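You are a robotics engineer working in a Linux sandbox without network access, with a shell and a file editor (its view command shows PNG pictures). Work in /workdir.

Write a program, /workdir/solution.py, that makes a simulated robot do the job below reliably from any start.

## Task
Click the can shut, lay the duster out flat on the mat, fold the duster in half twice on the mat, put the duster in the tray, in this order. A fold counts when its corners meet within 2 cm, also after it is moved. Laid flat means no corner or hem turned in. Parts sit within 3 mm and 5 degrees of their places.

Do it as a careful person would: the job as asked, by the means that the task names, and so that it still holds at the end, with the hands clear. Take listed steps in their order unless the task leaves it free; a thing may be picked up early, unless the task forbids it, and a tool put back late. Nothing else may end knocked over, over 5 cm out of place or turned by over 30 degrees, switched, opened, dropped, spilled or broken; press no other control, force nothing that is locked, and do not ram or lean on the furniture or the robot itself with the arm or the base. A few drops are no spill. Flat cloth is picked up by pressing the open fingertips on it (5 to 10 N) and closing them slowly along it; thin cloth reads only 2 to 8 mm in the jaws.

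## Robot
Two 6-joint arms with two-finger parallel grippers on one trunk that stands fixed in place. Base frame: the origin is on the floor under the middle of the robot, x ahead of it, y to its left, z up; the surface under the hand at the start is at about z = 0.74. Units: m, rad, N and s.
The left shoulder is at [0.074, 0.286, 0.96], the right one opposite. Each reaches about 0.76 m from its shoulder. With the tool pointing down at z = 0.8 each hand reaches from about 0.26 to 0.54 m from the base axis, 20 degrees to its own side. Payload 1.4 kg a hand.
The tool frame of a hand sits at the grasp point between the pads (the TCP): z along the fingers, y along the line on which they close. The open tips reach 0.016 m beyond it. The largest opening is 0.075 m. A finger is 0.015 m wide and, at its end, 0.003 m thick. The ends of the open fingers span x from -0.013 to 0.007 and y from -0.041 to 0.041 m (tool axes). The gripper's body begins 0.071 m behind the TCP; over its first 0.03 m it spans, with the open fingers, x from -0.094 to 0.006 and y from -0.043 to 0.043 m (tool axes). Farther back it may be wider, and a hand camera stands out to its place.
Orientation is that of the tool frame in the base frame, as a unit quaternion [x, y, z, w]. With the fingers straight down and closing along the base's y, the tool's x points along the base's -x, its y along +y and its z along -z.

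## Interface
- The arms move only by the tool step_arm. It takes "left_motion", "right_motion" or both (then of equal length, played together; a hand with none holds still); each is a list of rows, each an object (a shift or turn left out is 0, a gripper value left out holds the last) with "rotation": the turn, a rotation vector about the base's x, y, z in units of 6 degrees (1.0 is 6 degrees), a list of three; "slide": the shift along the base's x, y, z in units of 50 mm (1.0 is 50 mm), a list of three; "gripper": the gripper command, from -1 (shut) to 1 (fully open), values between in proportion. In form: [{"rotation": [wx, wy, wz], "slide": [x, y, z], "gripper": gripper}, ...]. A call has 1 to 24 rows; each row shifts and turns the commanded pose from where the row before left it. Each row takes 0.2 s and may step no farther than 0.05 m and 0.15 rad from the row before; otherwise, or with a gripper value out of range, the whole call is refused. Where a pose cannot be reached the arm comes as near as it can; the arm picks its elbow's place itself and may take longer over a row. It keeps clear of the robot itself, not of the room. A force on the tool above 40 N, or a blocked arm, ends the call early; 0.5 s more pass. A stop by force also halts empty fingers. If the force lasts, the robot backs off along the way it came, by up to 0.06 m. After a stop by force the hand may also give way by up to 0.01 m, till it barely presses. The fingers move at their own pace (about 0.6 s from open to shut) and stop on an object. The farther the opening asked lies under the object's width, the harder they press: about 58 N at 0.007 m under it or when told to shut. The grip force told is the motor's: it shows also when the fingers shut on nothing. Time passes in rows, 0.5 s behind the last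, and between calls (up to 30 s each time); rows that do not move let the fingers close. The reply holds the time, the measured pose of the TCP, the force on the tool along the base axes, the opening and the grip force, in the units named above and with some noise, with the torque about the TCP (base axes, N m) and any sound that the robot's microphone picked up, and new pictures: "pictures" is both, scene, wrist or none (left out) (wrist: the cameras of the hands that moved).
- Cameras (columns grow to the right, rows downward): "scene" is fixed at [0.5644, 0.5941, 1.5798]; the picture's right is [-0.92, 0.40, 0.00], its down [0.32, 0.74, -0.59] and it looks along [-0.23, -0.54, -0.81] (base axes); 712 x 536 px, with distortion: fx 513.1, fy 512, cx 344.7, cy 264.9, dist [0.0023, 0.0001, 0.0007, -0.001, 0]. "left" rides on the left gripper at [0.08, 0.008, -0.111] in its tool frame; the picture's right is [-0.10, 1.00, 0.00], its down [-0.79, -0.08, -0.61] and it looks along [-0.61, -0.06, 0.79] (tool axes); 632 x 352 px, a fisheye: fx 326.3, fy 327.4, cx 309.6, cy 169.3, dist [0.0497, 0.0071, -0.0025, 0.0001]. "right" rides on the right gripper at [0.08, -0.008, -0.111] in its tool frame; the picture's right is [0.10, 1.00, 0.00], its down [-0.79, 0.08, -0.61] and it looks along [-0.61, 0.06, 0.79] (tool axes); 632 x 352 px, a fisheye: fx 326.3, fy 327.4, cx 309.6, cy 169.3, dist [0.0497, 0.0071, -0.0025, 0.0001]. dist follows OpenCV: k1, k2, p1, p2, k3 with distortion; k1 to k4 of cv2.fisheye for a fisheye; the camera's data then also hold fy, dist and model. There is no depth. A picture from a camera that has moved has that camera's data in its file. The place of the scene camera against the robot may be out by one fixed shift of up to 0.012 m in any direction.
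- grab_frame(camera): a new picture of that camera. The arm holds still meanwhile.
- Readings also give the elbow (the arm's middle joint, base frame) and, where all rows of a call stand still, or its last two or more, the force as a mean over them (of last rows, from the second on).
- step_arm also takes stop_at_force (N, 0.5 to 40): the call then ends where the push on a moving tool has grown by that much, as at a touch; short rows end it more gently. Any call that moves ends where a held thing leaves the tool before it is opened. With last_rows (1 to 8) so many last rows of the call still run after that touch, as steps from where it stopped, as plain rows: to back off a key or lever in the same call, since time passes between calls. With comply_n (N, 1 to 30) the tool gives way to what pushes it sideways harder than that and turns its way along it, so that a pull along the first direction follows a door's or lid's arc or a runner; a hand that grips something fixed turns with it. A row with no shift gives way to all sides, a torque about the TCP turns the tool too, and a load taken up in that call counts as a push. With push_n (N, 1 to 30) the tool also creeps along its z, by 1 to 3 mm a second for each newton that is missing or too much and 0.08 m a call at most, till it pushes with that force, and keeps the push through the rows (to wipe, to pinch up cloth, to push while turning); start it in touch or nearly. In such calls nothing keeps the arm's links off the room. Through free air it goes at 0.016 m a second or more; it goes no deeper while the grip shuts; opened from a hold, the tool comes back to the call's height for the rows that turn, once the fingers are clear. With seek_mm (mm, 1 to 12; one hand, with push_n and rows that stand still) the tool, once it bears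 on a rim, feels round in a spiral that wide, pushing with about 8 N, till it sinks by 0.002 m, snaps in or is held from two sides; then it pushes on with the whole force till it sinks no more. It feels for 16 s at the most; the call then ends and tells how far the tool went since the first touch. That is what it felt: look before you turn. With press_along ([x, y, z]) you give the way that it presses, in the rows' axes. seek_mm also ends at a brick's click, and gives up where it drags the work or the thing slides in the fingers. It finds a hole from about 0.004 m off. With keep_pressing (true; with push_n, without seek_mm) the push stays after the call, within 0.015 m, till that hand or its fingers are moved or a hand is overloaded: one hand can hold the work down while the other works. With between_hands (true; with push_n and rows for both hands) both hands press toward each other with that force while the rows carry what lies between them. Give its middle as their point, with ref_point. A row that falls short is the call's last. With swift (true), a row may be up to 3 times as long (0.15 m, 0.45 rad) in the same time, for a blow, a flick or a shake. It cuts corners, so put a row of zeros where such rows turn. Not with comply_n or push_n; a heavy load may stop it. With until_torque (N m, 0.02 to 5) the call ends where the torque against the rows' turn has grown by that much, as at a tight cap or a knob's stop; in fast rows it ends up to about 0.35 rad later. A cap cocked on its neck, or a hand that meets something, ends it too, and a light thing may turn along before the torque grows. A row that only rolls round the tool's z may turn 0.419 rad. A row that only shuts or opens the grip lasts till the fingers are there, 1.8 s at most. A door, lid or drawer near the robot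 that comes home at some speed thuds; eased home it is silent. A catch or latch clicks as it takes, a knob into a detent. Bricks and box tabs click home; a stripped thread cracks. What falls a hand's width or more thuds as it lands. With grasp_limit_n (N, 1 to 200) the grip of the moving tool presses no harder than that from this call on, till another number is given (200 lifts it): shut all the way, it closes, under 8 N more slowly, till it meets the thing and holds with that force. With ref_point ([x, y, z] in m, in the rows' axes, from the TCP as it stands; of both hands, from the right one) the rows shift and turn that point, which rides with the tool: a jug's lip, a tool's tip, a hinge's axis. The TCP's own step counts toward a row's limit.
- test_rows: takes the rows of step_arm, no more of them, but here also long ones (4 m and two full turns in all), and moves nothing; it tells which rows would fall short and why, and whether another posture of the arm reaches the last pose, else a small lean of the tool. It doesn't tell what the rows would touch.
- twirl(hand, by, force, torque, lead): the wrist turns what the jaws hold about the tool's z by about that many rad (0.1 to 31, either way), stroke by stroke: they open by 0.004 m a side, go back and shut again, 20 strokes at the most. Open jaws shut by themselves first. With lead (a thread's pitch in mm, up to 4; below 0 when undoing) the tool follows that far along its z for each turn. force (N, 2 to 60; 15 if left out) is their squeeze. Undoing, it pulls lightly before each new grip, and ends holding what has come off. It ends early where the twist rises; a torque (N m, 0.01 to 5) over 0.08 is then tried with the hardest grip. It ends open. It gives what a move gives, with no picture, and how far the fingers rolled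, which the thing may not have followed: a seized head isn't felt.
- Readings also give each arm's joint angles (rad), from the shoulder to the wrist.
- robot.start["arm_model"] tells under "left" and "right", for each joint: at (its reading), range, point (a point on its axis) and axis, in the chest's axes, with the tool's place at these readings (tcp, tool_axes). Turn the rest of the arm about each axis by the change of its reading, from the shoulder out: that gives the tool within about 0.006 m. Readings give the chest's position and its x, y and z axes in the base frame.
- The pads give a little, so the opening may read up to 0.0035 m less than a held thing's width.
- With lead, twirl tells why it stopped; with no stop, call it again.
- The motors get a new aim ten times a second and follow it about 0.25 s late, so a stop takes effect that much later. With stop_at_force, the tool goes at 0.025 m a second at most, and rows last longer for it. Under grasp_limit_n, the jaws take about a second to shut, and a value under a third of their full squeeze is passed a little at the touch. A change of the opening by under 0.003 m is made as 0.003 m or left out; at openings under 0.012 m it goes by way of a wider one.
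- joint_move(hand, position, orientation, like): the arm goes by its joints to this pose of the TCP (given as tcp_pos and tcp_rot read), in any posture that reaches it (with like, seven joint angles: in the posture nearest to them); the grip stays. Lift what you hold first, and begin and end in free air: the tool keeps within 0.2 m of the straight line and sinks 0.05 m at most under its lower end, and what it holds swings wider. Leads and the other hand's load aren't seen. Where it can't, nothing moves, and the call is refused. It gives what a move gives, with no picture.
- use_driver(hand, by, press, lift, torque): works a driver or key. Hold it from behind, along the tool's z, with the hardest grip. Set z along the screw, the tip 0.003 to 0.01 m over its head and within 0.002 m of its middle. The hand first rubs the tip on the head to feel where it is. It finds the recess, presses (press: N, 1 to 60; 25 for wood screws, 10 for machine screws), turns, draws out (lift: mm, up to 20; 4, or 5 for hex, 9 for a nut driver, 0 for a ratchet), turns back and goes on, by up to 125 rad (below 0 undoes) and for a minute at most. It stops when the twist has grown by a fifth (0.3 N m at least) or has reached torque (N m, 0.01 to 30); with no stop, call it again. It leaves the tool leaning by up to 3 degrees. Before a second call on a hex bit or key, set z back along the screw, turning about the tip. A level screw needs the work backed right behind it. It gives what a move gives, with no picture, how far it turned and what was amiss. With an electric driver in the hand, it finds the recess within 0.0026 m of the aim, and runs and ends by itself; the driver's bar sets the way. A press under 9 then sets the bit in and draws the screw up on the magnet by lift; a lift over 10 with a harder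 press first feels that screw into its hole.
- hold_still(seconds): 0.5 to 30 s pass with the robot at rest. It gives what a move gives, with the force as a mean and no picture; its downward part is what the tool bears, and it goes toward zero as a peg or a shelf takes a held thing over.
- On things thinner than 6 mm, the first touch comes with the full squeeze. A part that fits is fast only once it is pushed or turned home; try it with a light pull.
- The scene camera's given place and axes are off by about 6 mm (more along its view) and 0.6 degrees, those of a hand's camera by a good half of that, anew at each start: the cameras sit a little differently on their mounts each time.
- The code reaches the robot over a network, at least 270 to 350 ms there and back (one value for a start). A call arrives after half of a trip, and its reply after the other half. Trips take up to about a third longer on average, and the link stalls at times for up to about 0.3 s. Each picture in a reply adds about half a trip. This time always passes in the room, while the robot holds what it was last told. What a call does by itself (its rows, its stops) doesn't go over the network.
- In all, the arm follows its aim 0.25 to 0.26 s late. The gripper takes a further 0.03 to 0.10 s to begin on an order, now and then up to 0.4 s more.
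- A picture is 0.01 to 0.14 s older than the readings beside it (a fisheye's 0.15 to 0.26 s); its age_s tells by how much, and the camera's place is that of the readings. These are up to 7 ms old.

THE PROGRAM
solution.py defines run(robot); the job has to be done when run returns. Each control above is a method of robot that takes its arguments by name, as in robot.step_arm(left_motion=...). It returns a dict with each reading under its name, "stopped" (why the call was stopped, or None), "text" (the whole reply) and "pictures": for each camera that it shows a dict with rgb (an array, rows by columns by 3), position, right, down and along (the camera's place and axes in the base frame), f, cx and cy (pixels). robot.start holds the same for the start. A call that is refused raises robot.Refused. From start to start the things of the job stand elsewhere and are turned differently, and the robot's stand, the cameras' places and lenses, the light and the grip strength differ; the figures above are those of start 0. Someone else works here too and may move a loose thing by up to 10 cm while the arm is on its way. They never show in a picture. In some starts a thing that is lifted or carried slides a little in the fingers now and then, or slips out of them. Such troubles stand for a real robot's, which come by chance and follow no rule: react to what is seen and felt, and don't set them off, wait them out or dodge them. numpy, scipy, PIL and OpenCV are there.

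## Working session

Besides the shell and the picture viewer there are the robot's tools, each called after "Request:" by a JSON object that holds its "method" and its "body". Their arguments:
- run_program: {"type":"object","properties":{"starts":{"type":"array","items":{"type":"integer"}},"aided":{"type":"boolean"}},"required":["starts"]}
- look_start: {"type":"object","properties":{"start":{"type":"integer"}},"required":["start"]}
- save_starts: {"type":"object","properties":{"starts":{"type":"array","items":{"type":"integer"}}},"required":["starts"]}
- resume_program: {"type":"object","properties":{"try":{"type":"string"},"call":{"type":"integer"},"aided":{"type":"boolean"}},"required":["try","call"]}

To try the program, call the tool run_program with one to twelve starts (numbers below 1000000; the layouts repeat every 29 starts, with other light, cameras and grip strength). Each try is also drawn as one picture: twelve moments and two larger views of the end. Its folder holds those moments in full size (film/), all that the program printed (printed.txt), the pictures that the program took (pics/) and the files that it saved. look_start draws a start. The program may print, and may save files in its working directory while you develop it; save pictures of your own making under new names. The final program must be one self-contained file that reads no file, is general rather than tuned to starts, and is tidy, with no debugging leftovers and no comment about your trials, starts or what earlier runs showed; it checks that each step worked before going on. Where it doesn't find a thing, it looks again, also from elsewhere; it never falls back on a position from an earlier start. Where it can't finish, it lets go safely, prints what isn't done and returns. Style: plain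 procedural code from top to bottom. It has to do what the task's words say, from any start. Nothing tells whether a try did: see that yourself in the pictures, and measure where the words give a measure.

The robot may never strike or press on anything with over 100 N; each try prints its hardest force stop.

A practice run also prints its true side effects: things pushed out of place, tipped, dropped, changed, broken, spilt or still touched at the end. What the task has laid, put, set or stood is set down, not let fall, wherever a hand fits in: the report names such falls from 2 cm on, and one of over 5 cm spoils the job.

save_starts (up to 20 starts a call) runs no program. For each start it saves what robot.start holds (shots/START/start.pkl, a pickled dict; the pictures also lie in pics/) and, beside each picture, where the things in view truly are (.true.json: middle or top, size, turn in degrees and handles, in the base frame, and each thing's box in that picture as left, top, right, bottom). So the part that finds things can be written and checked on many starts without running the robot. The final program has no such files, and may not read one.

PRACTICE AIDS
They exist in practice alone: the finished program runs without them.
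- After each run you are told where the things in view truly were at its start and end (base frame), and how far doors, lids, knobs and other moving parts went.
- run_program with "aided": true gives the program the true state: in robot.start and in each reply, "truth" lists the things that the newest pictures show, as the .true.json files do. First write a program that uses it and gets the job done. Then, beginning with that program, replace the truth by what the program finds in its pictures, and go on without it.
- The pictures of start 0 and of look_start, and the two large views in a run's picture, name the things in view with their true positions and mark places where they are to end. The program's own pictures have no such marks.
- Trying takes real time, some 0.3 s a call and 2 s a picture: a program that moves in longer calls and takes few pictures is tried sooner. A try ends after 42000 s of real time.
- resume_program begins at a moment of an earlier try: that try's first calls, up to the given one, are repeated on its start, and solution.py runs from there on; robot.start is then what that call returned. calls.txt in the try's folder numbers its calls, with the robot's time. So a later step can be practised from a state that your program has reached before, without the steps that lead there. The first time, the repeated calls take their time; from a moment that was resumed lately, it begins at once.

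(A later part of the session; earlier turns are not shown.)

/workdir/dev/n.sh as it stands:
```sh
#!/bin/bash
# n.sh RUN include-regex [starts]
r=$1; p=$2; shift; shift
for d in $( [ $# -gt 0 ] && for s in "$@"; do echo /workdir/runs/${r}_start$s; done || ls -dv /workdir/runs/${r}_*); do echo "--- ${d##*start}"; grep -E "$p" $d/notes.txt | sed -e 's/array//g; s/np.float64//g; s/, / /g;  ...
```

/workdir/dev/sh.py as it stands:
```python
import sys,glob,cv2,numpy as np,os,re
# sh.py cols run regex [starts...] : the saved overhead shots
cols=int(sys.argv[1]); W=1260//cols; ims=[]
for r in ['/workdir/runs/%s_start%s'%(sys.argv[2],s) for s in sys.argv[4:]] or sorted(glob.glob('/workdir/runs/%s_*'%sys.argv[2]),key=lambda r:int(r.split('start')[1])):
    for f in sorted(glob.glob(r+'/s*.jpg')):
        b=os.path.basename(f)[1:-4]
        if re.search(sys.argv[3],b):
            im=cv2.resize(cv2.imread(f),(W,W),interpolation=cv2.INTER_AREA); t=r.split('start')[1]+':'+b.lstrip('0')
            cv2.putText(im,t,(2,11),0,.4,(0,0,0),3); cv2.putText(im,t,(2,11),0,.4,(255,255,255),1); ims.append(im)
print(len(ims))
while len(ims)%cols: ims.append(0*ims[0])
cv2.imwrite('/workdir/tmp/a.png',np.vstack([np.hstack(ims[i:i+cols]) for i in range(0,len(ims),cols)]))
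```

```bash
cd /workdir/dev; ./n.sh 083 '^ side|faults' 3 13 15 | sed 's/\.[0-9]*//g'; python3 sh.py 10 083 'truly|turned|wedge' 3 13 15
```

```text
--- 3
 faults [6 4 -4 3]| side N 9| faults [5 28 -12 -4 ]| side L 92| faults [4 8 -11 13]| side N 1|
--- 13
 faults [35 -8 -1 11]| side R -85| faults [3 -0 19 8]| side N -3| faults [0 3 9 18]| side N 0| faults [12 -4 10 14]| side R -89|
--- 15
 faults [-112 332 -46 64]| side N -3|
31
```

View /workdir/tmp/a.png

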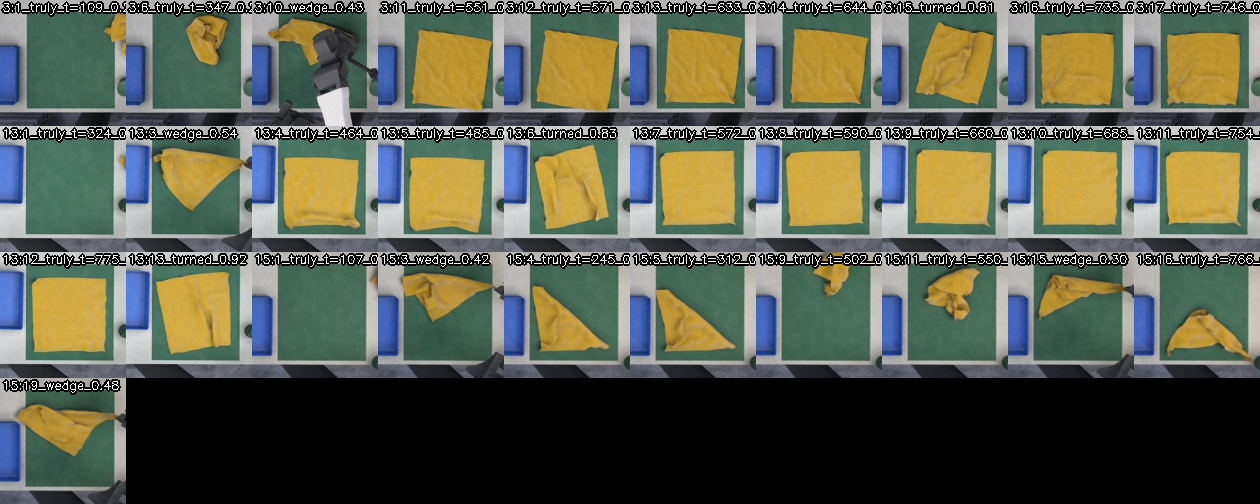

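```bash
cd /workdir/dev; ./n.sh 083 'flat\? 0.[89]|truly t|tail|next|regrip|hang|wedge|crept' 3 13 15; ./n.sh 083 . 13 | sed 's/== tray.*//' | cut -c1-1800; grep -h "limit" ../runs/083_start10/log.txt | head -1 | cut -c1-200
```

```text
--- 3
{'hang': 0.345 'path': [-0.03 0.3 0.0 0.25 0.06 0.185] 'wide': 0.046 'swide': 0.056 'along': 0.05 'finish': 0}|#1 truly t=109 0.25 [9 16 8 11 10 20] z [0 3 0 0]| crept 1 0.0015|#2 hang 0.15 [25 24 14 17 7 37] z [19 44 21 8]| tail [0.415 0.138] 87 0.08 0.08 0.309|#3 hang 0.18 [27 24 16 16 6 38] z [19 45 21 8]| regrip [0.351 0.017] 180 0 0|#4 hang 0.12 [16 4 18 6 13 21] z [37 21 24 42]| tail [0.424 0.035] 96 0.04 0.04 0.207|#5 hang 0.15 [16 5 18 6 12 22] z [36 21 24 42]| regrip [0.458 -0.017] 180 0 0|#6 truly t=347 0.26 [2 9 10 4 8 2] z [0 0 1 2]| crept 3 0.0015|#7 hang 0.12 [15 18 22 10 30 11] z [10 25 41 20]| tail [0.339 0.068] 180 0 0 0.236|#8 hang 0.12 [14 19 23 14 32 12] z [10 24 41 19]| regrip [0.327 0.005] 180 0 0|#9 hang 0.14 [26 14 13 28 38 5] z [44 18 6 16]| tail [0.372 0.14 ] 126 0.04 0.025 0.307| next [0.442 0.04 ] 180 0 0 0.211|#10 wedge 0.43 [25 14 20 25 37 8] z [7 0 2 0]|flat? 0.922 [0.273 0.278 0.29 0.29 ] [0.401 0.395] [91 2 92 2 89 0 96 2] 0.005|#11 truly t=551 0.95 [27 29 29 28 40 40] z [0 0 0 0]|flat? 0.930 [0.279 0.281 0.288 0.284] [0.401 0.393] [95 3 92 2 87 1 98 2] 0.009|#12 truly t=571 0.95 [27 29 28 28 39 40] z [0 0 0 0]|flat? 0.888 [0.272 0.26 0.292 0.289] [0.394 0.392] [73 2 93 2 89 2 100 2] -0.011|#13 truly t=633 0.91 [25 30 29 28 39 40] z [0 0 0 0]|flat? 0.888 [0.274 0.26 0.292 0.289] [0.393 0.391] [76 2 93 2 89 1 94 2] -0.011|#14 truly t=644 0.91 [25 30 29 28 39 40] z [0 0 0 0]|flat? 0.882 [0.271 0.274 0.284 0.269] [0.383 0.392] [101 1 97 1 94 1 79 2] -0.016|#16 truly t=735 0.91 [29 28 27 28 40 39] z [1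 0 0 0]|flat? 0.881 [0.271 0.275 0.285 0.266] [0.383 0.392] [101 1 96 2 93 1 86 0] -0.016|#17 truly t=746 0.91 [29 28 27 28 40 39] z [1 0 0 0]|
--- 13
{'hang': 0.345 'path': [-0.035 0.26 0.045 0.19] 'wide': 0.046 'swide': 0.056 'along': 0.03 'finish': 0}|#1 truly t=324 0.24 [9 15 9 12 10 21] z [0 1 0 0]| crept 5 0.0018|#2 hang 0.17 [22 19 13 12 4 32] z [19 41 22 10]| tail [0.352 0.185] 89 0.04 0.06 0.295| next [0.325 0.09 ] 180 0 0 0.252|#3 wedge 0.54 [25 23 15 24 9 33] z [2 6 0 0]|flat? 0.868 [0.287 0.26 0.293 0.271] [0.399 0.382] [58 0 94 1 89 4 180 20] -0.021|#4 truly t=464 0.89 [26 27 30 27 38 39] z [3 1 0 0]|flat? 0.907 [0.262 0.289 0.292 0.278] [0.394 0.39 ] [84 4 95 2 88 4 180 20] -0.010|#5 truly t=485 0.94 [26 29 30 28 40 40] z [2 0 0 0]|flat? 0.932 [0.275 0.285 0.276 0.28 ] [0.392 0.401] [95 3 90 2 180 20 94 1] -0.015|#7 truly t=572 0.98 [28 29 29 29 40 41] z [2 0 1 0]|flat? 0.950 [0.284 0.283 0.276 0.284] [0.394 0.403] [98 2 89 3 180 20 94 0] -0.015|#8 truly t=590 0.99 [28 29 29 29 40 41] z [2 0 1 0]|flat? 0.938 [0.279 0.284 0.287 0.275] [0.396 0.403] [93 3 90 4 180 20 90 0] -0.023|#9 truly t=660 0.97 [29 29 29 29 41 41] z [2 0 1 0]|flat? 0.953 [0.283 0.284 0.285 0.278] [0.394 0.403] [99 1 94 3 180 20 92 1] -0.022|#10 truly t=685 1.00 [29 29 29 29 40 41] z [2 0 1 0]|flat? 0.906 [0.28 0.286 0.292 0.26 ] [0.395 0.395] [59 0 92 3 120 0 94 2] -0.022|#11 truly t=754 0.94 [28 28 29 29 40 41] z [2 0 1 0]|flat? 0.940 [0.273 0.287 0.285 0.277] [0.392 0.4 ] [97 1 94 2 180 20 94 2] -0.022|#12 truly t=775 0.97 [29 28 29 29 40 41] z [2 0 1 0]|
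--- 15
{'hang': 0.345 'path': [-0.03 0.3 0.0 0.25 0.06 0.185] 'wide': 0.046 'swide': 0.056 'along': 0.05 'finish': 0}|#1 truly t=107 0.25 [8 17 7 12 10 20] z [0 1 0 1]| crept 3 0.0019|#2 hang 0.17 [23 22 13 12 2 34] z [19 42 20 9]| tail [0.349 0.221] 90 0.08 0.04 0.299| next [0.382 0.168] 180 0 0 0.252|#3 wedge 0.42 [26 25 13 14 2 32] z [1 5 0 0]|#4 truly t=245 0.46 [27 26 25 26 2 38] z [2 1 1 0]|#5 truly t=312 0.46 [28 26 24 24 2 38] z [2 0 0 0]| crept 8 0.0015|#6 hang 0.17 [18 19 25 27 4 40] z [16 4 19 43]| regrip [0.328 -0.013] 136 0.04 0.08|#7 hang 0.12 [6 20 6 11 14 17] z [36 42 22 27]| tail [0.372 0.084] 119 0.025 0.06 0.164|#8 hang 0.13 [6 22 5 13 16 19] z [38 44 23 26]| regrip [0.481 0.08 ] 180 0 0|#9 truly t=502 0.17 [6 15 6 5 10 11] z [2 1 2 0]| crept 2 0.0015|#10 hang 0.29 [7 19 14 18 13 21] z [1 1 2 0]|#11 truly t=550 0.29 [7 19 14 18 13 21] z [1 1 2 0]| crept 5 0.0018|#12 hang 0.11 [13 20 22 10 21 15] z [24 28 42 20]| tail [0.336 0.128] 96 0.04 0.06 0.198|#13 hang 0.14 [20 19 23 8 27 13] z [17 27 43 20]| regrip [0.387 0.116] 95 0.06 0.06|#14 hang 0.12 [20 20 12 22 32 9] z [42 24 10 20]| tail [0.421 0.134] 94 0.06 0.025 0.219| next [0.387 0.261] 42 0.08 0.12 0.332|#15 wedge 0.30 [22 15 13 23 34 2] z [7 1 2 2]|#16 truly t=766 0.34 [24 21 22 23 29 3] z [3 4 2 1]| crept 0 0.0072|#17 hang 0.12 [23 11 10 24 28 2] z [26 4 2 3]| regrip [0.294 0.084] 180 0 0|#18 hang 0.10 [14 18 18 14 30 1] z [12 24 41 24]| tail [0.401 0.209] 34 0.12 0.04 0.292| next [0.339 0.089] 83 0.16 0.04 0.212|#19 wedge 0.48 [28 21 22 19 37 10] z [2 0 5 0]|
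--- 13
{'hang': 0.345 'path': [-0.035 0.26 0.045 0.19] 'wide': 0.046 'swide': 0.056 'along': 0.03 'finish': 0}|can [0.355 -0.144] 0.8740189671516418 [0. 0.]|52 seek r p[0.36 -0.144 0.778] aim[0.36 -0.144 0.778] f[0.1 1.1 2.1] o0.0569 hand: it sank and bears again or is held from two sides; the com|can [0.355 -0.145] 0.8802047371864319 [-0.004 -0.003]|81 seek r p[0.366 -0.138 0.775] aim[0.362 -0.142 0.759] f[1.9 -1.3 6.6] o0.0569 |97 press r p[0.356 -0.145 0.79 ] aim[0.386 -0.142 0.729] f[-3.2 -1.3 29.9] o0.0202 |112 press r p[0.372 -0.139 0.739] aim[0.369 -0.139 0.678] f[-2.9 -3.2 29.6] o0.0198 |can [0.332 -0.155] 0.8203340768814087 [0.013 0.004]|169 seek r p[0.317 -0.162 0.776] aim[0.318 -0.16 0.76 ] f[-0.7 2.6 10.9] o0.0554 |can [0.331 -0.156] 0.7925720810890198 [0.019 0.003]|195 seek r p[0.313 -0.16 0.777] aim[0.312 -0.161 0.761] f[-4.3 0.8 11.0] o0.0551 |can [0.332 -0.156] 0.7825822234153748 [0.019 0.002]|222 seek r p[0.318 -0.155 0.777] aim[0.316 -0.162 0.761] f[-4.2 0.8 10.2] o0.0551 |can [0.337 -0.161] 0.798500657081604 [0.002 0.001]|275 seek r p[0.34 -0.156 0.775] aim[0.338 -0.16 0.759] f[-1.5 -2.7 7.5] o0.0576 |290 press r p[0.335 -0.16 0.781] aim[0.343 -0.167 0.721] f[-1.5 1.4 28.0] o0.0194 |== can t=295|
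304 shut<pinch l [248 200  -1] d[0 0 0] y-46 p-0 r-0.2 f[2 0 3] o48.2 STOP stopped in row 1 (left hand): the force on the tool passed its limit at 40 N (the readings are from after the   stops so far:
```

```bash
cd /workdir/dev && ls && cat m.sh && wc -l core.py things.py can.py tray.py see.py cloth.py fold.py main.py dbg.py && cat core.py
```

```text
b2.py
base.py
both.py
callat.sh
can.py
cloth.py
cloth_old.py
core.py
crop.py
dbg.py
e1.py
e10.py
e11.py
e12.py
e13.py
e14.py
e15.py
e16.py
e17.py
e18.py
e19.py
e2.py
e20.py
e21.py
e22.py
e23.py
e24.py
e25.py
e26.py
e27.py
e28.py
e29.py
e3.py
e30.py
e31.py
e32.py
e33.py
e34.py
e35.py
e36.py
e37.py
e38.py
e39.py
e4.py
e40.py
e41.py
e42.py
e43.py
e44.py
e45.py
e46.py
e5.py
e6.py
e7.py
e8.py
e9.py
ed.py
flats.py
fold.py
fold_mid.py
fold_old.py
fold_two.py
hangs.py
high.py
hyst.py
hyst2.py
laid.py
last.py
m.sh
main.py
misses.py
mk.sh
n.sh
off.py
old
ov.py
pick.py
pk.py
queue.txt
rel.py
see.py
sh.py
sheet.py
some.py
st.py
t1.py
t10.py
t11.py
t12.py
t13.py
t2.py
t3.py
t4.py
t5.py
t6.py
t7.py
t8.py
t9.py
things.py
tops.py
tray.py
und.py
v.py
v074
v080
v083
vis0.py
wf.py
x.py
#!/bin/bash
cd /workdir/dev; ./mk.sh core.py things.py can.py tray.py see.py cloth.py fold.py main.py dbg.py "$@"
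python3 und.py
  602 core.py
  110 things.py
  138 can.py
   67 tray.py
  113 see.py
  368 cloth.py
  202 fold.py
   55 main.py
   74 dbg.py
 1729 total
import cv2
import numpy as np
from scipy.optimize import least_squares
from scipy.spatial.transform import Rotation

HANDS = ("left", "right")
SIDE = {"left": 1.0, "right": -1.0}
OTHER = {"left": "right", "right": "left"}
UP = np.array([0.0, 0.0, 1.0])
TABLE = 0.74
OPEN = 0.075
DOWN_TOOL = np.diag([-1.0, 1.0, -1.0])
TIP = np.array([0.003, 0.0, 0.016])
ERROR_TERMS = 24

S = {}


# ---------------------------------------------------------------- geometry

def unit(v):
    v = np.asarray(v, float)
    return v / (np.linalg.norm(v) + 1e-12)


def length(v):
    return float(np.linalg.norm(v))


def rot(v):
    return cv2.Rodrigues(np.asarray(v, float))[0]


def rotvec(R):
    return Rotation.from_matrix(R).as_rotvec()


def heading(v):
    return float(np.degrees(np.arctan2(v[1], v[0])))


def direction(degrees):
    return np.array([np.cos(np.radians(degrees)), np.sin(np.radians(degrees))])


def wrap(degrees, period=360.0):
    return (degrees + period / 2) % period - period / 2


def above(xy, level):
    return np.array([xy[0], xy[1], TABLE + level])


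# ---------------------------------------------------------------- arm model

def tool(yaw, pitch=0.0):
    """Fingers down, turned by yaw and leaning forward by pitch (degrees)."""
    return rot([0, 0, np.radians(yaw)]) @ rot([0, -np.radians(pitch), 0]) @ DOWN_TOOL


def shoulder(hand):
    return np.array([0.06, 0.3 * SIDE[hand], 0.96])


def arm_chain(hand, p, R):
    """Joint points and axes for a TCP pose, and how far it is from the arm's limits."""
    upper, fore = 0.264, 0.2523
    wrist = p - 0.044 * R[:, 0] - 0.1663 * R[:, 2]
    w = wrist - shoulder(hand)
    Z = rot([0, 0, np.arctan2(w[1], w[0])])
    M = Z.T @ R @ DOWN_TOOL
    pitch, side, roll = np.arctan2(M[0, 2], M[2, 2]), -np.arcsin(np.clip(M[1, 2], -1, 1)), np.arctan2(M[1, 0], M[1, 1])
    x, z = np.hypot(w[0], w[1]) - 0.02 + 0.074 * np.sin(pitch), w[2] + 0.074 * np.cos(pitch)
    span = np.hypot(x, z)
    bend = np.arccos(np.clip((span ** 2 - upper ** 2 - fore ** 2) / (2 * upper * fore), -1, 1))
    lift = np.arctan2(x, z) - np.arctan2(fore * np.sin(bend), upper + fore * np.cos(bend))
    elbow = bend + 0.2402
    room = min((upper + fore - span) * 8, 3.054 - elbow, 1.536 - abs(pitch + np.pi - lift - elbow),
               1.536 - abs(side), 2.059 - abs(roll), lift + 1.2)
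    P = Z @ rot([0, pitch, 0])
    top = shoulder(hand) + 0.02 * Z[:, 0]
    points = [shoulder(hand), top, top + upper * Z @ [np.sin(lift), 0, np.cos(lift)], wrist + 0.074 * P[:, 2], wrist, wrist]
    return np.array(points), np.array([UP, Z[:, 1], Z[:, 1], Z[:, 1], P[:, 0], R[:, 2]]), room


def error_basis(hand, p, R):
    """Turn and shift of the tool for each kind of error: joint zeros, mounts, sag and link lengths."""
    points, axes, _ = arm_chain(hand, p, R)
    joint = np.c_[axes, np.cross(axes, p - points)]
    load = np.sum(axes * np.cross(p - 0.04 * R[:, 0] - 0.13 * R[:, 2] - points, -UP), axis=1)
    eye, none = np.eye(3), np.zeros((3, 3))
    links = np.diff(points[1:5], axis=0)
    return np.vstack([0.03 * joint,
                      0.012 * np.c_[eye, np.cross(eye, p - points[0])][:2], 0.007 * np.c_[none, eye],
                      0.008 * np.c_[R.T, none], 0.005 * np.c_[none, R.T],
                      0.1 * (joint * load[:, None])[1:5],
                      0.003 * np.c_[none, links / np.linalg.norm(links, axis=1, keepdims=True)]]).T


def read_pose(hand, reply=None):
    reply = reply or S["reply"]
    return np.array(reply[hand + "_tcp_pos"], float), Rotation.from_quat(reply[hand + "_tcp_rot"]).as_matrix()


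def to_true(hand, p, R):
    """Where the fingertips truly are when the arm reads this pose."""
    e = error_basis(hand, p, R) @ S["error"][hand]
    R = rot(e[:3]) @ R
    return p + e[3:] + R @ (TIP + S["tip"][hand]), R


def to_read(hand, tip, R):
    p, Q = tip - R @ TIP, R
    for _ in range(3):
        e = error_basis(hand, p, Q) @ S["error"][hand]
        p, Q = tip - e[3:] - R @ (TIP + S["tip"][hand]), rot(-e[:3]) @ R
    return p, Q


def pose(hand):
    return to_true(hand, *read_pose(hand))


def aim(hand):
    return to_true(hand, *S["aim"][hand])


def hand_points(tip, R, width):
    """Points on the fingers, the gripper's body and, last, the camera."""
    fingers = [(x, side * (width / 2 + 0.003 + 0.27 * s), -s) for s in (0, 0.015, 0.03, 0.05, 0.07) for side in (-1, 1)
               for x in (0.004, -0.006 - 0.45 * s, -0.016 - 0.9 * s)]
    body = [(x, y, -s) for x in (0.005, -0.045, -0.097) for y in (-0.05, 0, 0.05) for s in (0.087, 0.13, 0.18)]
    return tip + np.array(fingers + body + [(0.04, 0, -0.135), (0.08, 0, -0.121)]) @ R.T


def clearance(points, posts):
    """The least distance from points to upright posts given by their tops."""
    d = points[:, None] - posts[None]
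    d[..., 2] = np.maximum(d[..., 2], 0)
    return float(np.sqrt((d ** 2).sum(2).min())) if len(posts) else 1.0


def margin(hand, tip, R):
    """How easily a pose is reached: below 0 not at all, from 0.2 on freely. The robot's own beam and post count."""
    p, Q = to_read(hand, np.asarray(tip, float), R)
    points = hand_points(p + Q @ TIP, Q, OPEN)
    beam = np.maximum(points[:, 0] - 0.172, points[:, 2] - 0.86).min()
    post = length((points[-1] - shoulder(hand))[:2]) - 0.095
    return min(arm_chain(hand, p, Q)[2], 16 * beam, 16 * post)


def easiest(hand, tip, turns):
    """The first of these turns that the arm reaches with ease, or else the best."""
    tip, best = np.asarray(tip, float), None
    for R in turns:
        room = min(margin(hand, tip, R), 0.2)
        if best is None or room > best[0]:
            best = room, R
        if room >= 0.2:
            break
    return tip, best[1]


def posed(hand, tip, yaw, lean=0.0, most=35.0):
    """A pose at this point with both fingertips level, leaning as nearly as it can by lean."""
    return easiest(hand, tip, (tool(yaw, pitch) for pitch in sorted(np.arange(-20, most + 0.1, 2.5), key=lambda pitch: abs(pitch - lean))))


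def reaching(hand, tip, R):
    """A pose at this point, turned like R but leaning away from the shoulder as far as the arm needs."""
    outward = heading(tip - shoulder(hand))
    return easiest(hand, tip, (tool(outward, tilt) @ tool(outward).T @ R for tilt in np.arange(0, 70, 2.5)))


# ---------------------------------------------------------------- motion

def line(hand, start, goal, step=0.03, rows=None):
    """Poses along a straight way; the wrist rolls the way round that it can."""
    (p0, R0), (p1, R1) = start, goal
    y0, y1 = (heading(p - shoulder(hand)) + wrap(heading(R[:, 1]) - 90 - heading(p - shoulder(hand))) for p, R in (start, goal))
    L0, L1 = tool(y0).T @ R0, tool(y1).T @ R1
    lean = rotvec(L1 @ L0.T)
    rows = rows or max(1, int(np.ceil(max(length(p1 - p0) / step, np.hypot(length(lean), np.radians(y1 - y0)) / 0.13))))
    return [(p0 + (p1 - p0) * t, tool(y0 + (y1 - y0) * t) @ rot(lean * t) @ L0) for t in np.arange(1, rows + 1) / rows]


def next_row(hand, goal):
    """The row that leads to a pose (None: the last one). Friction holds each joint back, so each is sent a little farther."""
    (p0, R0), (sent, turned) = S["aim"][hand], S["sent"][hand]
    p, R = S["aim"][hand] = (p0, R0) if goal is None else to_read(hand, *goal)
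    points, axes, _ = arm_chain(hand, p, R)
    J = np.c_[axes, np.cross(axes, p - points)].T
    turning = np.linalg.lstsq(J, np.r_[rotvec(R @ R0.T), p - p0], rcond=1e-3)[0]
    slack = np.array([0.004, 0.047 * length((points[4] - points[0])[:2]), 0.012, 0.01, 0.01, 0.01])
    S["lead"][hand] = np.clip(S["lead"][hand] + 6 * (turning - np.clip(turning, -0.001, 0.001)), -slack, slack)
    lead = J @ S["lead"][hand]
    slide, turn = p + lead[3:] - sent, rotvec(rot(lead[:3]) @ R @ turned.T)
    share = 1 / max(1, length(slide) / 0.0495, length(turn) / 0.148)
    S["sent"][hand] = sent + share * slide, rot(share * turn) @ turned
    return {"slide": (share * slide / 0.05).tolist(), "rotation": (share * turn / np.radians(6)).tolist()}


def restart(hand):
    """Go on from the pose that the arm reads."""
    S["aim"][hand], S["sent"][hand], S["lead"][hand], S["pressed"][hand] = read_pose(hand), read_pose(hand), np.zeros(6), np.inf


def rebase(hand, change):
    """Take it that the arm's aim has moved unseen, as it does in pressing."""
    for key in ("aim", "sent"):
        S[key][hand] = S[key][hand][0] + change, S[key][hand][1]


def play(paths, widths=None, **options):
    """Send true fingertip poses, one a row (None holds still), with the openings wanted in each row."""
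    widths, count = widths or {}, max(len(path) for path in paths.values())
    for first in range(0, count, 24):
        motions, last = {}, min(count, first + 24)
        for hand, path in paths.items():
            rows = motions[hand + "_motion"] = [next_row(hand, path[k] if k < len(path) else None) for k in range(first, last)]
            for row, width in zip(rows, np.atleast_1d(widths.get(hand, []))[first:]):
                row["gripper"] = float(np.clip(2 * width / OPEN - 1, -1, 1))
        S["reply"] = S["robot"].step_arm(**motions, **{k: v for k, v in options.items() if k != "pictures" or last == count})
        S["heard"] += str(S["reply"].get("heard") or "")
        cut_short = S["reply"]["stopped"] or "hand out of reach" in S["reply"]["text"]
        for hand in paths:
            z, aimed = read_pose(hand)[0][2], S["aim"][hand][0][2]
            if cut_short:
                restart(hand)
            elif "push_n" in options:
                rebase(hand, (z - options["push_n"] / 500 - aimed) * UP)
                S["pressed"][hand] = z
            elif z > S["pressed"][hand] + 0.006:
                rebase(hand, (z - aimed) * UP)
                S["pressed"][hand] = np.inf
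        if cut_short:
            return False
    return True


def move(goals, step=0.04, widths=None, rest=0, **options):
    """Straight lines to the goals, all hands arriving together."""
    starts = {hand: aim(hand) for hand in goals}
    rows = max(len(line(hand, starts[hand], goals[hand], step)) for hand in goals)
    return play({hand: line(hand, starts[hand], goals[hand], rows=rows) + [None] * rest for hand in goals}, widths, **options)


def shift(hands, offset, step=0.03, **options):
    return move({hand: (aim(hand)[0] + offset, aim(hand)[1]) for hand in hands}, step, **options)


def grip(hands, widths, **options):
    return play({hand: [None] * len(widths) for hand in hands}, {hand: widths for hand in hands}, **options)


def press(hands, width, rows, **options):
    """Press the fingertips down. The first row takes up the joints' slack, or the tips would slide outward."""
    return play({hand: [(aim(hand)[0] - 0.005 * UP, aim(hand)[1])] + [None] * rows for hand in hands}, {hand: width for hand in hands}, **options)


def opening(hand):
    return S["reply"][hand + "_opening"]


def height(hand):
    return pose(hand)[0][2] - TABLE


def blocked(hand):
    """Whether something holds the hand up."""
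    return aim(hand)[0][2] - pose(hand)[0][2] < -0.022 or S["reply"][hand + "_wrist_force"][2] > 16


def settle(goals, tolerance=0.002, tries=3, loose=0.008):
    """Correct the hands till they read at these poses."""
    def worst():
        return max(length(p - pose(hand)[0]) + 0.06 * length(rotvec(R @ pose(hand)[1].T)) for hand, (p, R) in goals.items())

    for _ in range(tries):
        if not tolerance < worst() < 0.045 or any(map(blocked, goals)):
            break
        if not move({hand: (aim(hand)[0] + p - pose(hand)[0], R @ pose(hand)[1].T @ aim(hand)[1]) for hand, (p, R) in goals.items()}, 0.012, rest=1):
            return False
    with open("settle.txt", "a") as out: out.write("%s %d %.1f %.1f\n" % (sys._getframe(1).f_code.co_name, _, worst() * 1000, tolerance * 1000)) #dbg
    return worst() < loose


def lower(hand, p, R, **options):
    """Come down the last few centimetres onto a point, straight from above."""
    return (margin(hand, p, R) > 0.05 and move({hand: (p + 0.02 * UP, R)}, 0.015, rest=1, **options)
            and settle({hand: (p + 0.018 * UP, R)}, 0.006, 2, loose=0.015) and not blocked(hand)
            and shift([hand], p + 0.002 * UP - pose(hand)[0], 0.006, rest=1) and settle({hand: (p, R)}))


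def travel(goals, level=0.12, widths=None, **options):
    """Go to the goals over the top of everything on the table."""
    paths = {}
    for hand, (p, R) in goals.items():
        here = aim(hand)
        rise, over = (reaching(hand, above(q, level), Q) if q[2] < TABLE + level - 0.01 else (q, Q) for q, Q in (here, (p, R)))
        paths[hand] = line(hand, here, rise, 0.035) + line(hand, rise, over, 0.045) + line(hand, over, (p, R), 0.025) + [None] * 2
    arrived = play(paths, widths, **options)
    for hand in goals:
        off = read_pose(hand)[0] - S["aim"][hand][0]
        if length(off) > 0.012:
            rebase(hand, off)
    return arrived


def shut(hands, rows=3, **options):
    """Close the fingers; true if each hand then holds something."""
    grip(hands, list(np.linspace(max(map(opening, hands)), 0, rows + 1)[1:]), **options)
    for _ in range(3):
        if S["reply"]["stopped"]:
            grip(hands, [0], **options)
    return holding(hands)


def holding(hands):
    return all(0.0003 < opening(hand) < 0.018 for hand in hands)


# ---------------------------------------------------------------- cameras

def lens(cam):
    return np.array([cam["f"], cam.get("fy", cam["f"])]), np.array([cam["cx"], cam["cy"]]), np.array(cam.get("dist", [0.0] * 5), float)


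def rays(cam, pixels):
    """Unit rays through pixels, in the camera's own axes."""
    f, centre, dist = lens(cam)
    m = (np.asarray(pixels, float).reshape(-1, 2) - centre) / f
    if cam.get("model") == "fisheye":
        bent = angle = np.linalg.norm(m, axis=1) + 1e-9
        for _ in range(6):
            angle = bent / np.polyval(np.r_[dist[3::-1], 1], angle ** 2)
        return np.c_[m * (np.sin(angle) / bent)[:, None], np.cos(angle)]
    d = np.c_[cv2.undistortPoints(m[:, None], np.eye(3), dist)[:, 0], np.ones(len(m))] if len(m) else np.zeros((0, 3))
    return d / np.linalg.norm(d, axis=1, keepdims=True)


def pixels_of(cam, d):
    """Pixels of directions given in the camera's own axes."""
    f, centre, dist = lens(cam)
    if cam.get("model") == "fisheye":
        r = np.hypot(d[:, 0], d[:, 1]) + 1e-12
        angle = np.minimum(np.arctan2(r, d[:, 2]), 1.6)
        return d[:, :2] * (angle * np.polyval(np.r_[dist[3::-1], 1], angle ** 2) / r)[:, None] * f + centre
    x, y = np.clip(d[:, :2] / np.maximum(d[:, 2:], 1e-3), -2, 2).T
    r2 = x * x + y * y
    k = 1 + dist[0] * r2 + dist[1] * r2 ** 2 + dist[4] * r2 ** 3
    return np.c_[x * k + 2 * dist[2] * x * y + dist[3] * (r2 + 2 * x * x),
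                 y * k + 2 * dist[3] * x * y + dist[2] * (r2 + 2 * y * y)] * f + centre


def camera_pose(view, e=None):
    """The camera's true place and axes."""
    if e is None:
        e = view["basis"] @ S["error"][view["name"]]
    E = rot(e[:3])
    return view["pivot"] + e[3:] + E @ (view["position"] - view["pivot"]), E @ view["axes"]


def project(view, points):
    place, axes = camera_pose(view)
    return pixels_of(view, (np.asarray(points, float).reshape(-1, 3) - place) @ axes)


def on_plane(view, pixels, level=0.0):
    """Where pixels lie on a level plane at this height over the table."""
    place, axes = camera_pose(view)
    d = rays(view, pixels) @ axes.T
    return place[:2] + d[:, :2] * ((TABLE + level - place[2]) / np.minimum(d[:, 2], -0.02))[:, None]


def sample(image, pixels):
    q = np.asarray(pixels, np.float32)
    flat = q.reshape(len(q), -1, 2)
    return cv2.remap(image, flat, None, cv2.INTER_LINEAR, borderMode=cv2.BORDER_REPLICATE).reshape(q.shape[:-1] + image.shape[2:])


def make_view(name, reply, picture):
    """A picture with what is needed to place it, in white-balanced log colours."""
    view = dict(picture, name=name, position=np.array(picture["position"], float))
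    u, _, vt = np.linalg.svd(np.array([picture["right"], picture["down"], picture["along"]], float).T)
    view["axes"] = u @ vt
    if name == "scene":
        view["pivot"], view["basis"] = view["position"], np.diag([0.01] * 3 + [0.01] * 3)
    else:
        view["pivot"], view["tool"] = read_pose(name, reply)
        view["basis"], view["opening"] = error_basis(name, view["pivot"], view["tool"]), reply[name + "_opening"]
    x = cv2.GaussianBlur(picture["rgb"].astype(np.float32), (0, 0), 0.8) + 4
    top = x.max(2)
    pale = (x.min(2) > 0.75 * top) & (top > np.percentile(top, 60)) & (top < 250)
    if name not in S["white"] and pale.sum() > 2000:
        S["white"][name] = np.median(x[pale], axis=0)
    white = S["white"].get(name, np.ones(3, np.float32))
    view["log"] = np.log(x * (white.mean() / white)).astype(np.float32)
    return view


def colour(log, name):
    r, g, b = log.transpose(2, 0, 1)
    if name == "green":
        return (g - r > 0.3) & (g - b > 0.08)
    if name == "greenish":
        return (g - r > 0.08) & (g - b > 0.06)
    if name == "blue":
        return (b - r > 0.55) & (b - g > 0.35)
    return (r - b > 0.33) & (r - g > 0.03) & (r - g < 0.6) & (g - b > 0.17)


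def overhead(view, centre, half, level, cell):
    """The picture spread on a level plane: the places of the cells, their colours and which of them it covers."""
    steps = np.arange(-half, half, cell)
    grid = np.stack(np.meshgrid(steps, steps, indexing="ij"), -1) + centre[:2]
    pixels = project(view, np.c_[grid.reshape(-1, 2), np.full(len(steps) ** 2, TABLE + level)]).reshape(grid.shape)
    return grid, sample(view["log"], pixels), np.all((pixels > 1) & (pixels < np.array(view["log"].shape[1::-1]) - 2), axis=-1)


def blobs(mask, smallest):
    """The connected parts of a mask, largest first."""
    count, labels, stats, _ = cv2.connectedComponentsWithStats(mask.astype(np.uint8))
    return [labels == i for i in np.argsort(-stats[1:, 4]) + 1 if stats[i, 4] >= smallest]


def tidy(mask, size=3):
    return cv2.morphologyEx(mask.astype(np.uint8), cv2.MORPH_OPEN, np.ones((size, size), np.uint8)) > 0


def outline(mask):
    """Border pixels of a mask, and the outward direction at each."""
    contours, _ = cv2.findContours(mask.astype(np.uint8), cv2.RETR_LIST, cv2.CHAIN_APPROX_NONE)
    if not contours:
        return np.zeros((0, 2)), np.zeros((0, 2))
    p = np.vstack(contours)[:, 0]
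    soft = cv2.GaussianBlur(mask.astype(np.float32), (0, 0), 2.5)
    n = -np.c_[cv2.Sobel(soft, -1, 1, 0)[p[:, 1], p[:, 0]], cv2.Sobel(soft, -1, 0, 1)[p[:, 1], p[:, 0]]]
    inside = (p.min(1) > 5) & (p[:, 0] < mask.shape[1] - 6) & (p[:, 1] < mask.shape[0] - 6)
    return p[inside].astype(float), (n / (np.linalg.norm(n, axis=1, keepdims=True) + 1e-9))[inside]


def table_border(view, mask):
    """Exact pixels of a dark mask's border where the pale table lies behind it."""
    p, n = outline(mask)
    if not len(p):
        return p
    t = np.arange(-3, 5.1, 0.5)
    r, g, b = sample(view["log"], p[:, None] + n[:, None] * t[:, None]).transpose(2, 0, 1)
    good = (np.abs(r - g)[:, -1] < 0.1) & (np.abs(b - g)[:, -1] < 0.12) & (r[:, -1] - r[:, 0] > 0.7)
    v = np.exp(r)
    share = np.clip((v[:, -1:] - v) / (v[:, -1:] - v[:, :1] + 1e-6), 0, 1)
    return (p + n * (t[0] - 0.25 + 0.5 * share.sum(1))[:, None])[good]


# ---------------------------------------------------------------- calibration on the mat's edges

def mat_corners(mat=None):
    x, y, turn, a, b = S["mat"] if mat is None else mat
    return np.array([[a, b], [-a, b], [-a, -b], [a, -b]]) @ rot([0, 0, turn])[:2, :2].T + [x, y]


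def mat_pixels(view):
    parts = blobs(tidy(colour(view["log"], "green"), 5), 600)
    if not parts:
        return np.zeros((0, 2))
    return table_border(view, np.any([m for m in parts if m.sum() > 0.2 * parts[0].sum()], axis=0))


def edge_misfit(view, x, sides=None):
    """Pixel distances from the seen mat edge to the model; x is the camera's error, then the mat."""
    place, axes = camera_pose(view, x[:6])
    d = view["edge"] @ axes.T
    a = np.c_[mat_corners(x[6:]), np.full(4, TABLE)] - place
    b = np.roll(a, -1, axis=0)
    n = np.cross(a, b)
    n /= np.linalg.norm(n, axis=1, keepdims=True)
    off = d @ n.T
    if sides is None:
        a, b = (v / np.linalg.norm(v, axis=1, keepdims=True) for v in (a, b))
        beyond = np.maximum(0, np.maximum(-d @ np.cross(n, a).T, -d @ np.cross(b, n).T))
        sides = np.argmin(np.hypot(off, beyond), axis=1)
    return off[np.arange(len(d)), sides] * view["f"], sides


def calibrate(scales=(3.0, 1.5)):
    """Fit the mat, the scene camera and both arms' errors to all mat edges seen so far."""
    spans = {"scene": slice(5, 11), "left": slice(11, 11 + ERROR_TERMS), "right": slice(11 + ERROR_TERMS, None)}
    for scale in scales:
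        x = np.r_[S["mat"], S["error"]["scene"], S["error"]["left"], S["error"]["right"]]
        prior = np.r_[np.full(5, 1 / 0.03 ** 2), np.ones(len(x) - 5)]
        H, g = np.diag(prior), prior * (x - np.r_[S["mat_seen"], np.zeros(len(x) - 5)])
        for view in S["edges"]:
            local = np.r_[view["basis"] @ S["error"][view["name"]], S["mat"]]
            r, sides = edge_misfit(view, local)
            J = np.array([edge_misfit(view, local + 1e-5 * e, sides)[0] - r for e in np.eye(11)]).T / 1e-5
            A = np.zeros((len(r), len(x)))
            A[:, :5], A[:, spans[view["name"]]] = J[:, 6:], J[:, :6] @ view["basis"]
            w = (2.0 if view["name"] == "scene" else 0.25) / (1 + (r / scale) ** 2)
            H, g = H + A.T @ (A * w[:, None]), g + A.T @ (w * r)
        x -= np.linalg.solve(H, g)
        S["mat"] = x[:5]
        S["error"] = {name: x[span] for name, span in spans.items()}


def remember_edges(view):
    edge = mat_pixels(view)
    if len(edge) >= 40:
        edge = edge[np.linspace(0, len(edge) - 1, 200 if view["name"] == "scene" else 48).astype(int)]
        S["edges"].append(dict({k: view[k] for k in ("name", "position", "axes", "pivot", "basis", "f")}, edge=rays(view, edge)))


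def views(learn=True):
    """The pictures of the last reply; the mat's edges in them refine the calibration."""
    found = {name: make_view(name, S["reply"], picture) for name, picture in S["reply"].get("pictures", {}).items()}
    if learn:
        for name in HANDS:
            if name in found:
                remember_edges(found[name])
        calibrate()
    return found


def look(name="scene"):
    return make_view(name, S["reply"], S["robot"].grab_frame(camera=name)["pictures"][name])


def find_fingertips(hand, shots):
    """How far the fingertips lie from where the hand's camera expects them."""
    view = shots[0]
    bright = np.max([2.5 * np.exp(v["log"].max(2)) - 1.5 * np.exp(v["log"].min(2)) for v in shots], axis=0)

    def expected(offset):
        tips = view["pivot"] + (offset + [[0.0065, -0.0388, 0.0135], [0.0065, 0.0388, 0.0135]]) @ view["tool"].T
        return pixels_of(view, (tips - view["position"]) @ view["axes"])

    seen = []
    for u, v in np.round(expected(np.zeros(3))).astype(int):
        patch = cv2.resize(bright[v - 30:v + 45, u - 30:u + 30], None, fx=4, fy=4, interpolation=cv2.INTER_LINEAR)
        dark = blobs(patch < 0.6 * np.percentile(patch, 5) + 0.4 * np.percentile(patch, 50), 1000)
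        if not dark or dark[0][0].any():
            return np.zeros(3)
        rows, columns = np.nonzero(dark[0])
        seen.append([u - 30.4 + columns[rows < rows.min() + 8].mean() / 4, v - 30.4 + rows.min() / 4])
    fit = least_squares(lambda d: np.r_[(expected(d) - seen).ravel(), d / 0.008], np.zeros(3))
    return fit.x if length(fit.x) < 0.015 else np.zeros(3)


def begin(robot):
    S.clear()
    S.update(robot=robot, reply=robot.start, edges=[], white={}, heard="", bite={}, aim={}, sent={}, lead={}, pressed={},
             tip={hand: np.zeros(3) for hand in HANDS},
             error={"scene": np.zeros(6), "left": np.zeros(ERROR_TERMS), "right": np.zeros(ERROR_TERMS)})
    for hand in HANDS:
        restart(hand)


def find_mat(view):
    if len(mat_pixels(view)) < 200:
        return False
    points = on_plane(view, outline(blobs(tidy(colour(view["log"], "green"), 7), 1)[0])[0])
    centre, size, turn = cv2.minAreaRect(points.astype(np.float32))
    if abs(wrap(turn, 180)) > 45:
        size = size[::-1]
    S["mat"] = S["mat_seen"] = np.r_[centre, np.radians(wrap(turn, 90)), np.array(size) / 2]
    remember_edges(view)
    calibrate((30, 10, 3))
    return True


def parked(hand):
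    return np.array([0.22, 0.41 * SIDE[hand], 0.97]), tool(20 * SIDE[hand])


def park(hands=HANDS):
    """Bring the open hands out of the scene camera's way; an arm that is stuck draws back a little first."""
    for _ in range(3):
        if travel({hand: parked(hand) for hand in hands}, widths={hand: OPEN for hand in hands}):
            break
        for hand in hands:
            p, R = pose(hand)
            move({hand: reaching(hand, p + 0.04 * unit(above(shoulder(hand) + [0.25, 0, 0], 0.25) - p), R)})


def survey():
    """Find the mat, then view it with both hands to learn where the arms truly are."""
    park()
    if not find_mat(look()):
        return False
    x, y = S["mat"][:2]
    shots = {hand: [] for hand in HANDS}
    plan = [((-0.20, 0.20, 0.22), 35, 0), ((-0.02, 0.20, 0.13), 75, 10), ((-0.17, 0.13, 0.11), 5, 15), ((-0.10, 0.17, 0.20), 45, 25)]
    for (dx, dy, level), yaw, pitch in plan:
        move({hand: posed(hand, above((max(x + dx, 0.23), y + dy * SIDE[hand]), level), -yaw * SIDE[hand], pitch) for hand in HANDS},
             0.048, rest=2, pictures="wrist")
        for hand, view in views(False).items():
            shots[hand].append(view)
            remember_edges(view)
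    calibrate((40, 20, 10, 5, 3, 1.5, 1.5))
    for hand in HANDS:
        S["tip"][hand] = find_fingertips(hand, shots[hand])
    return True
```

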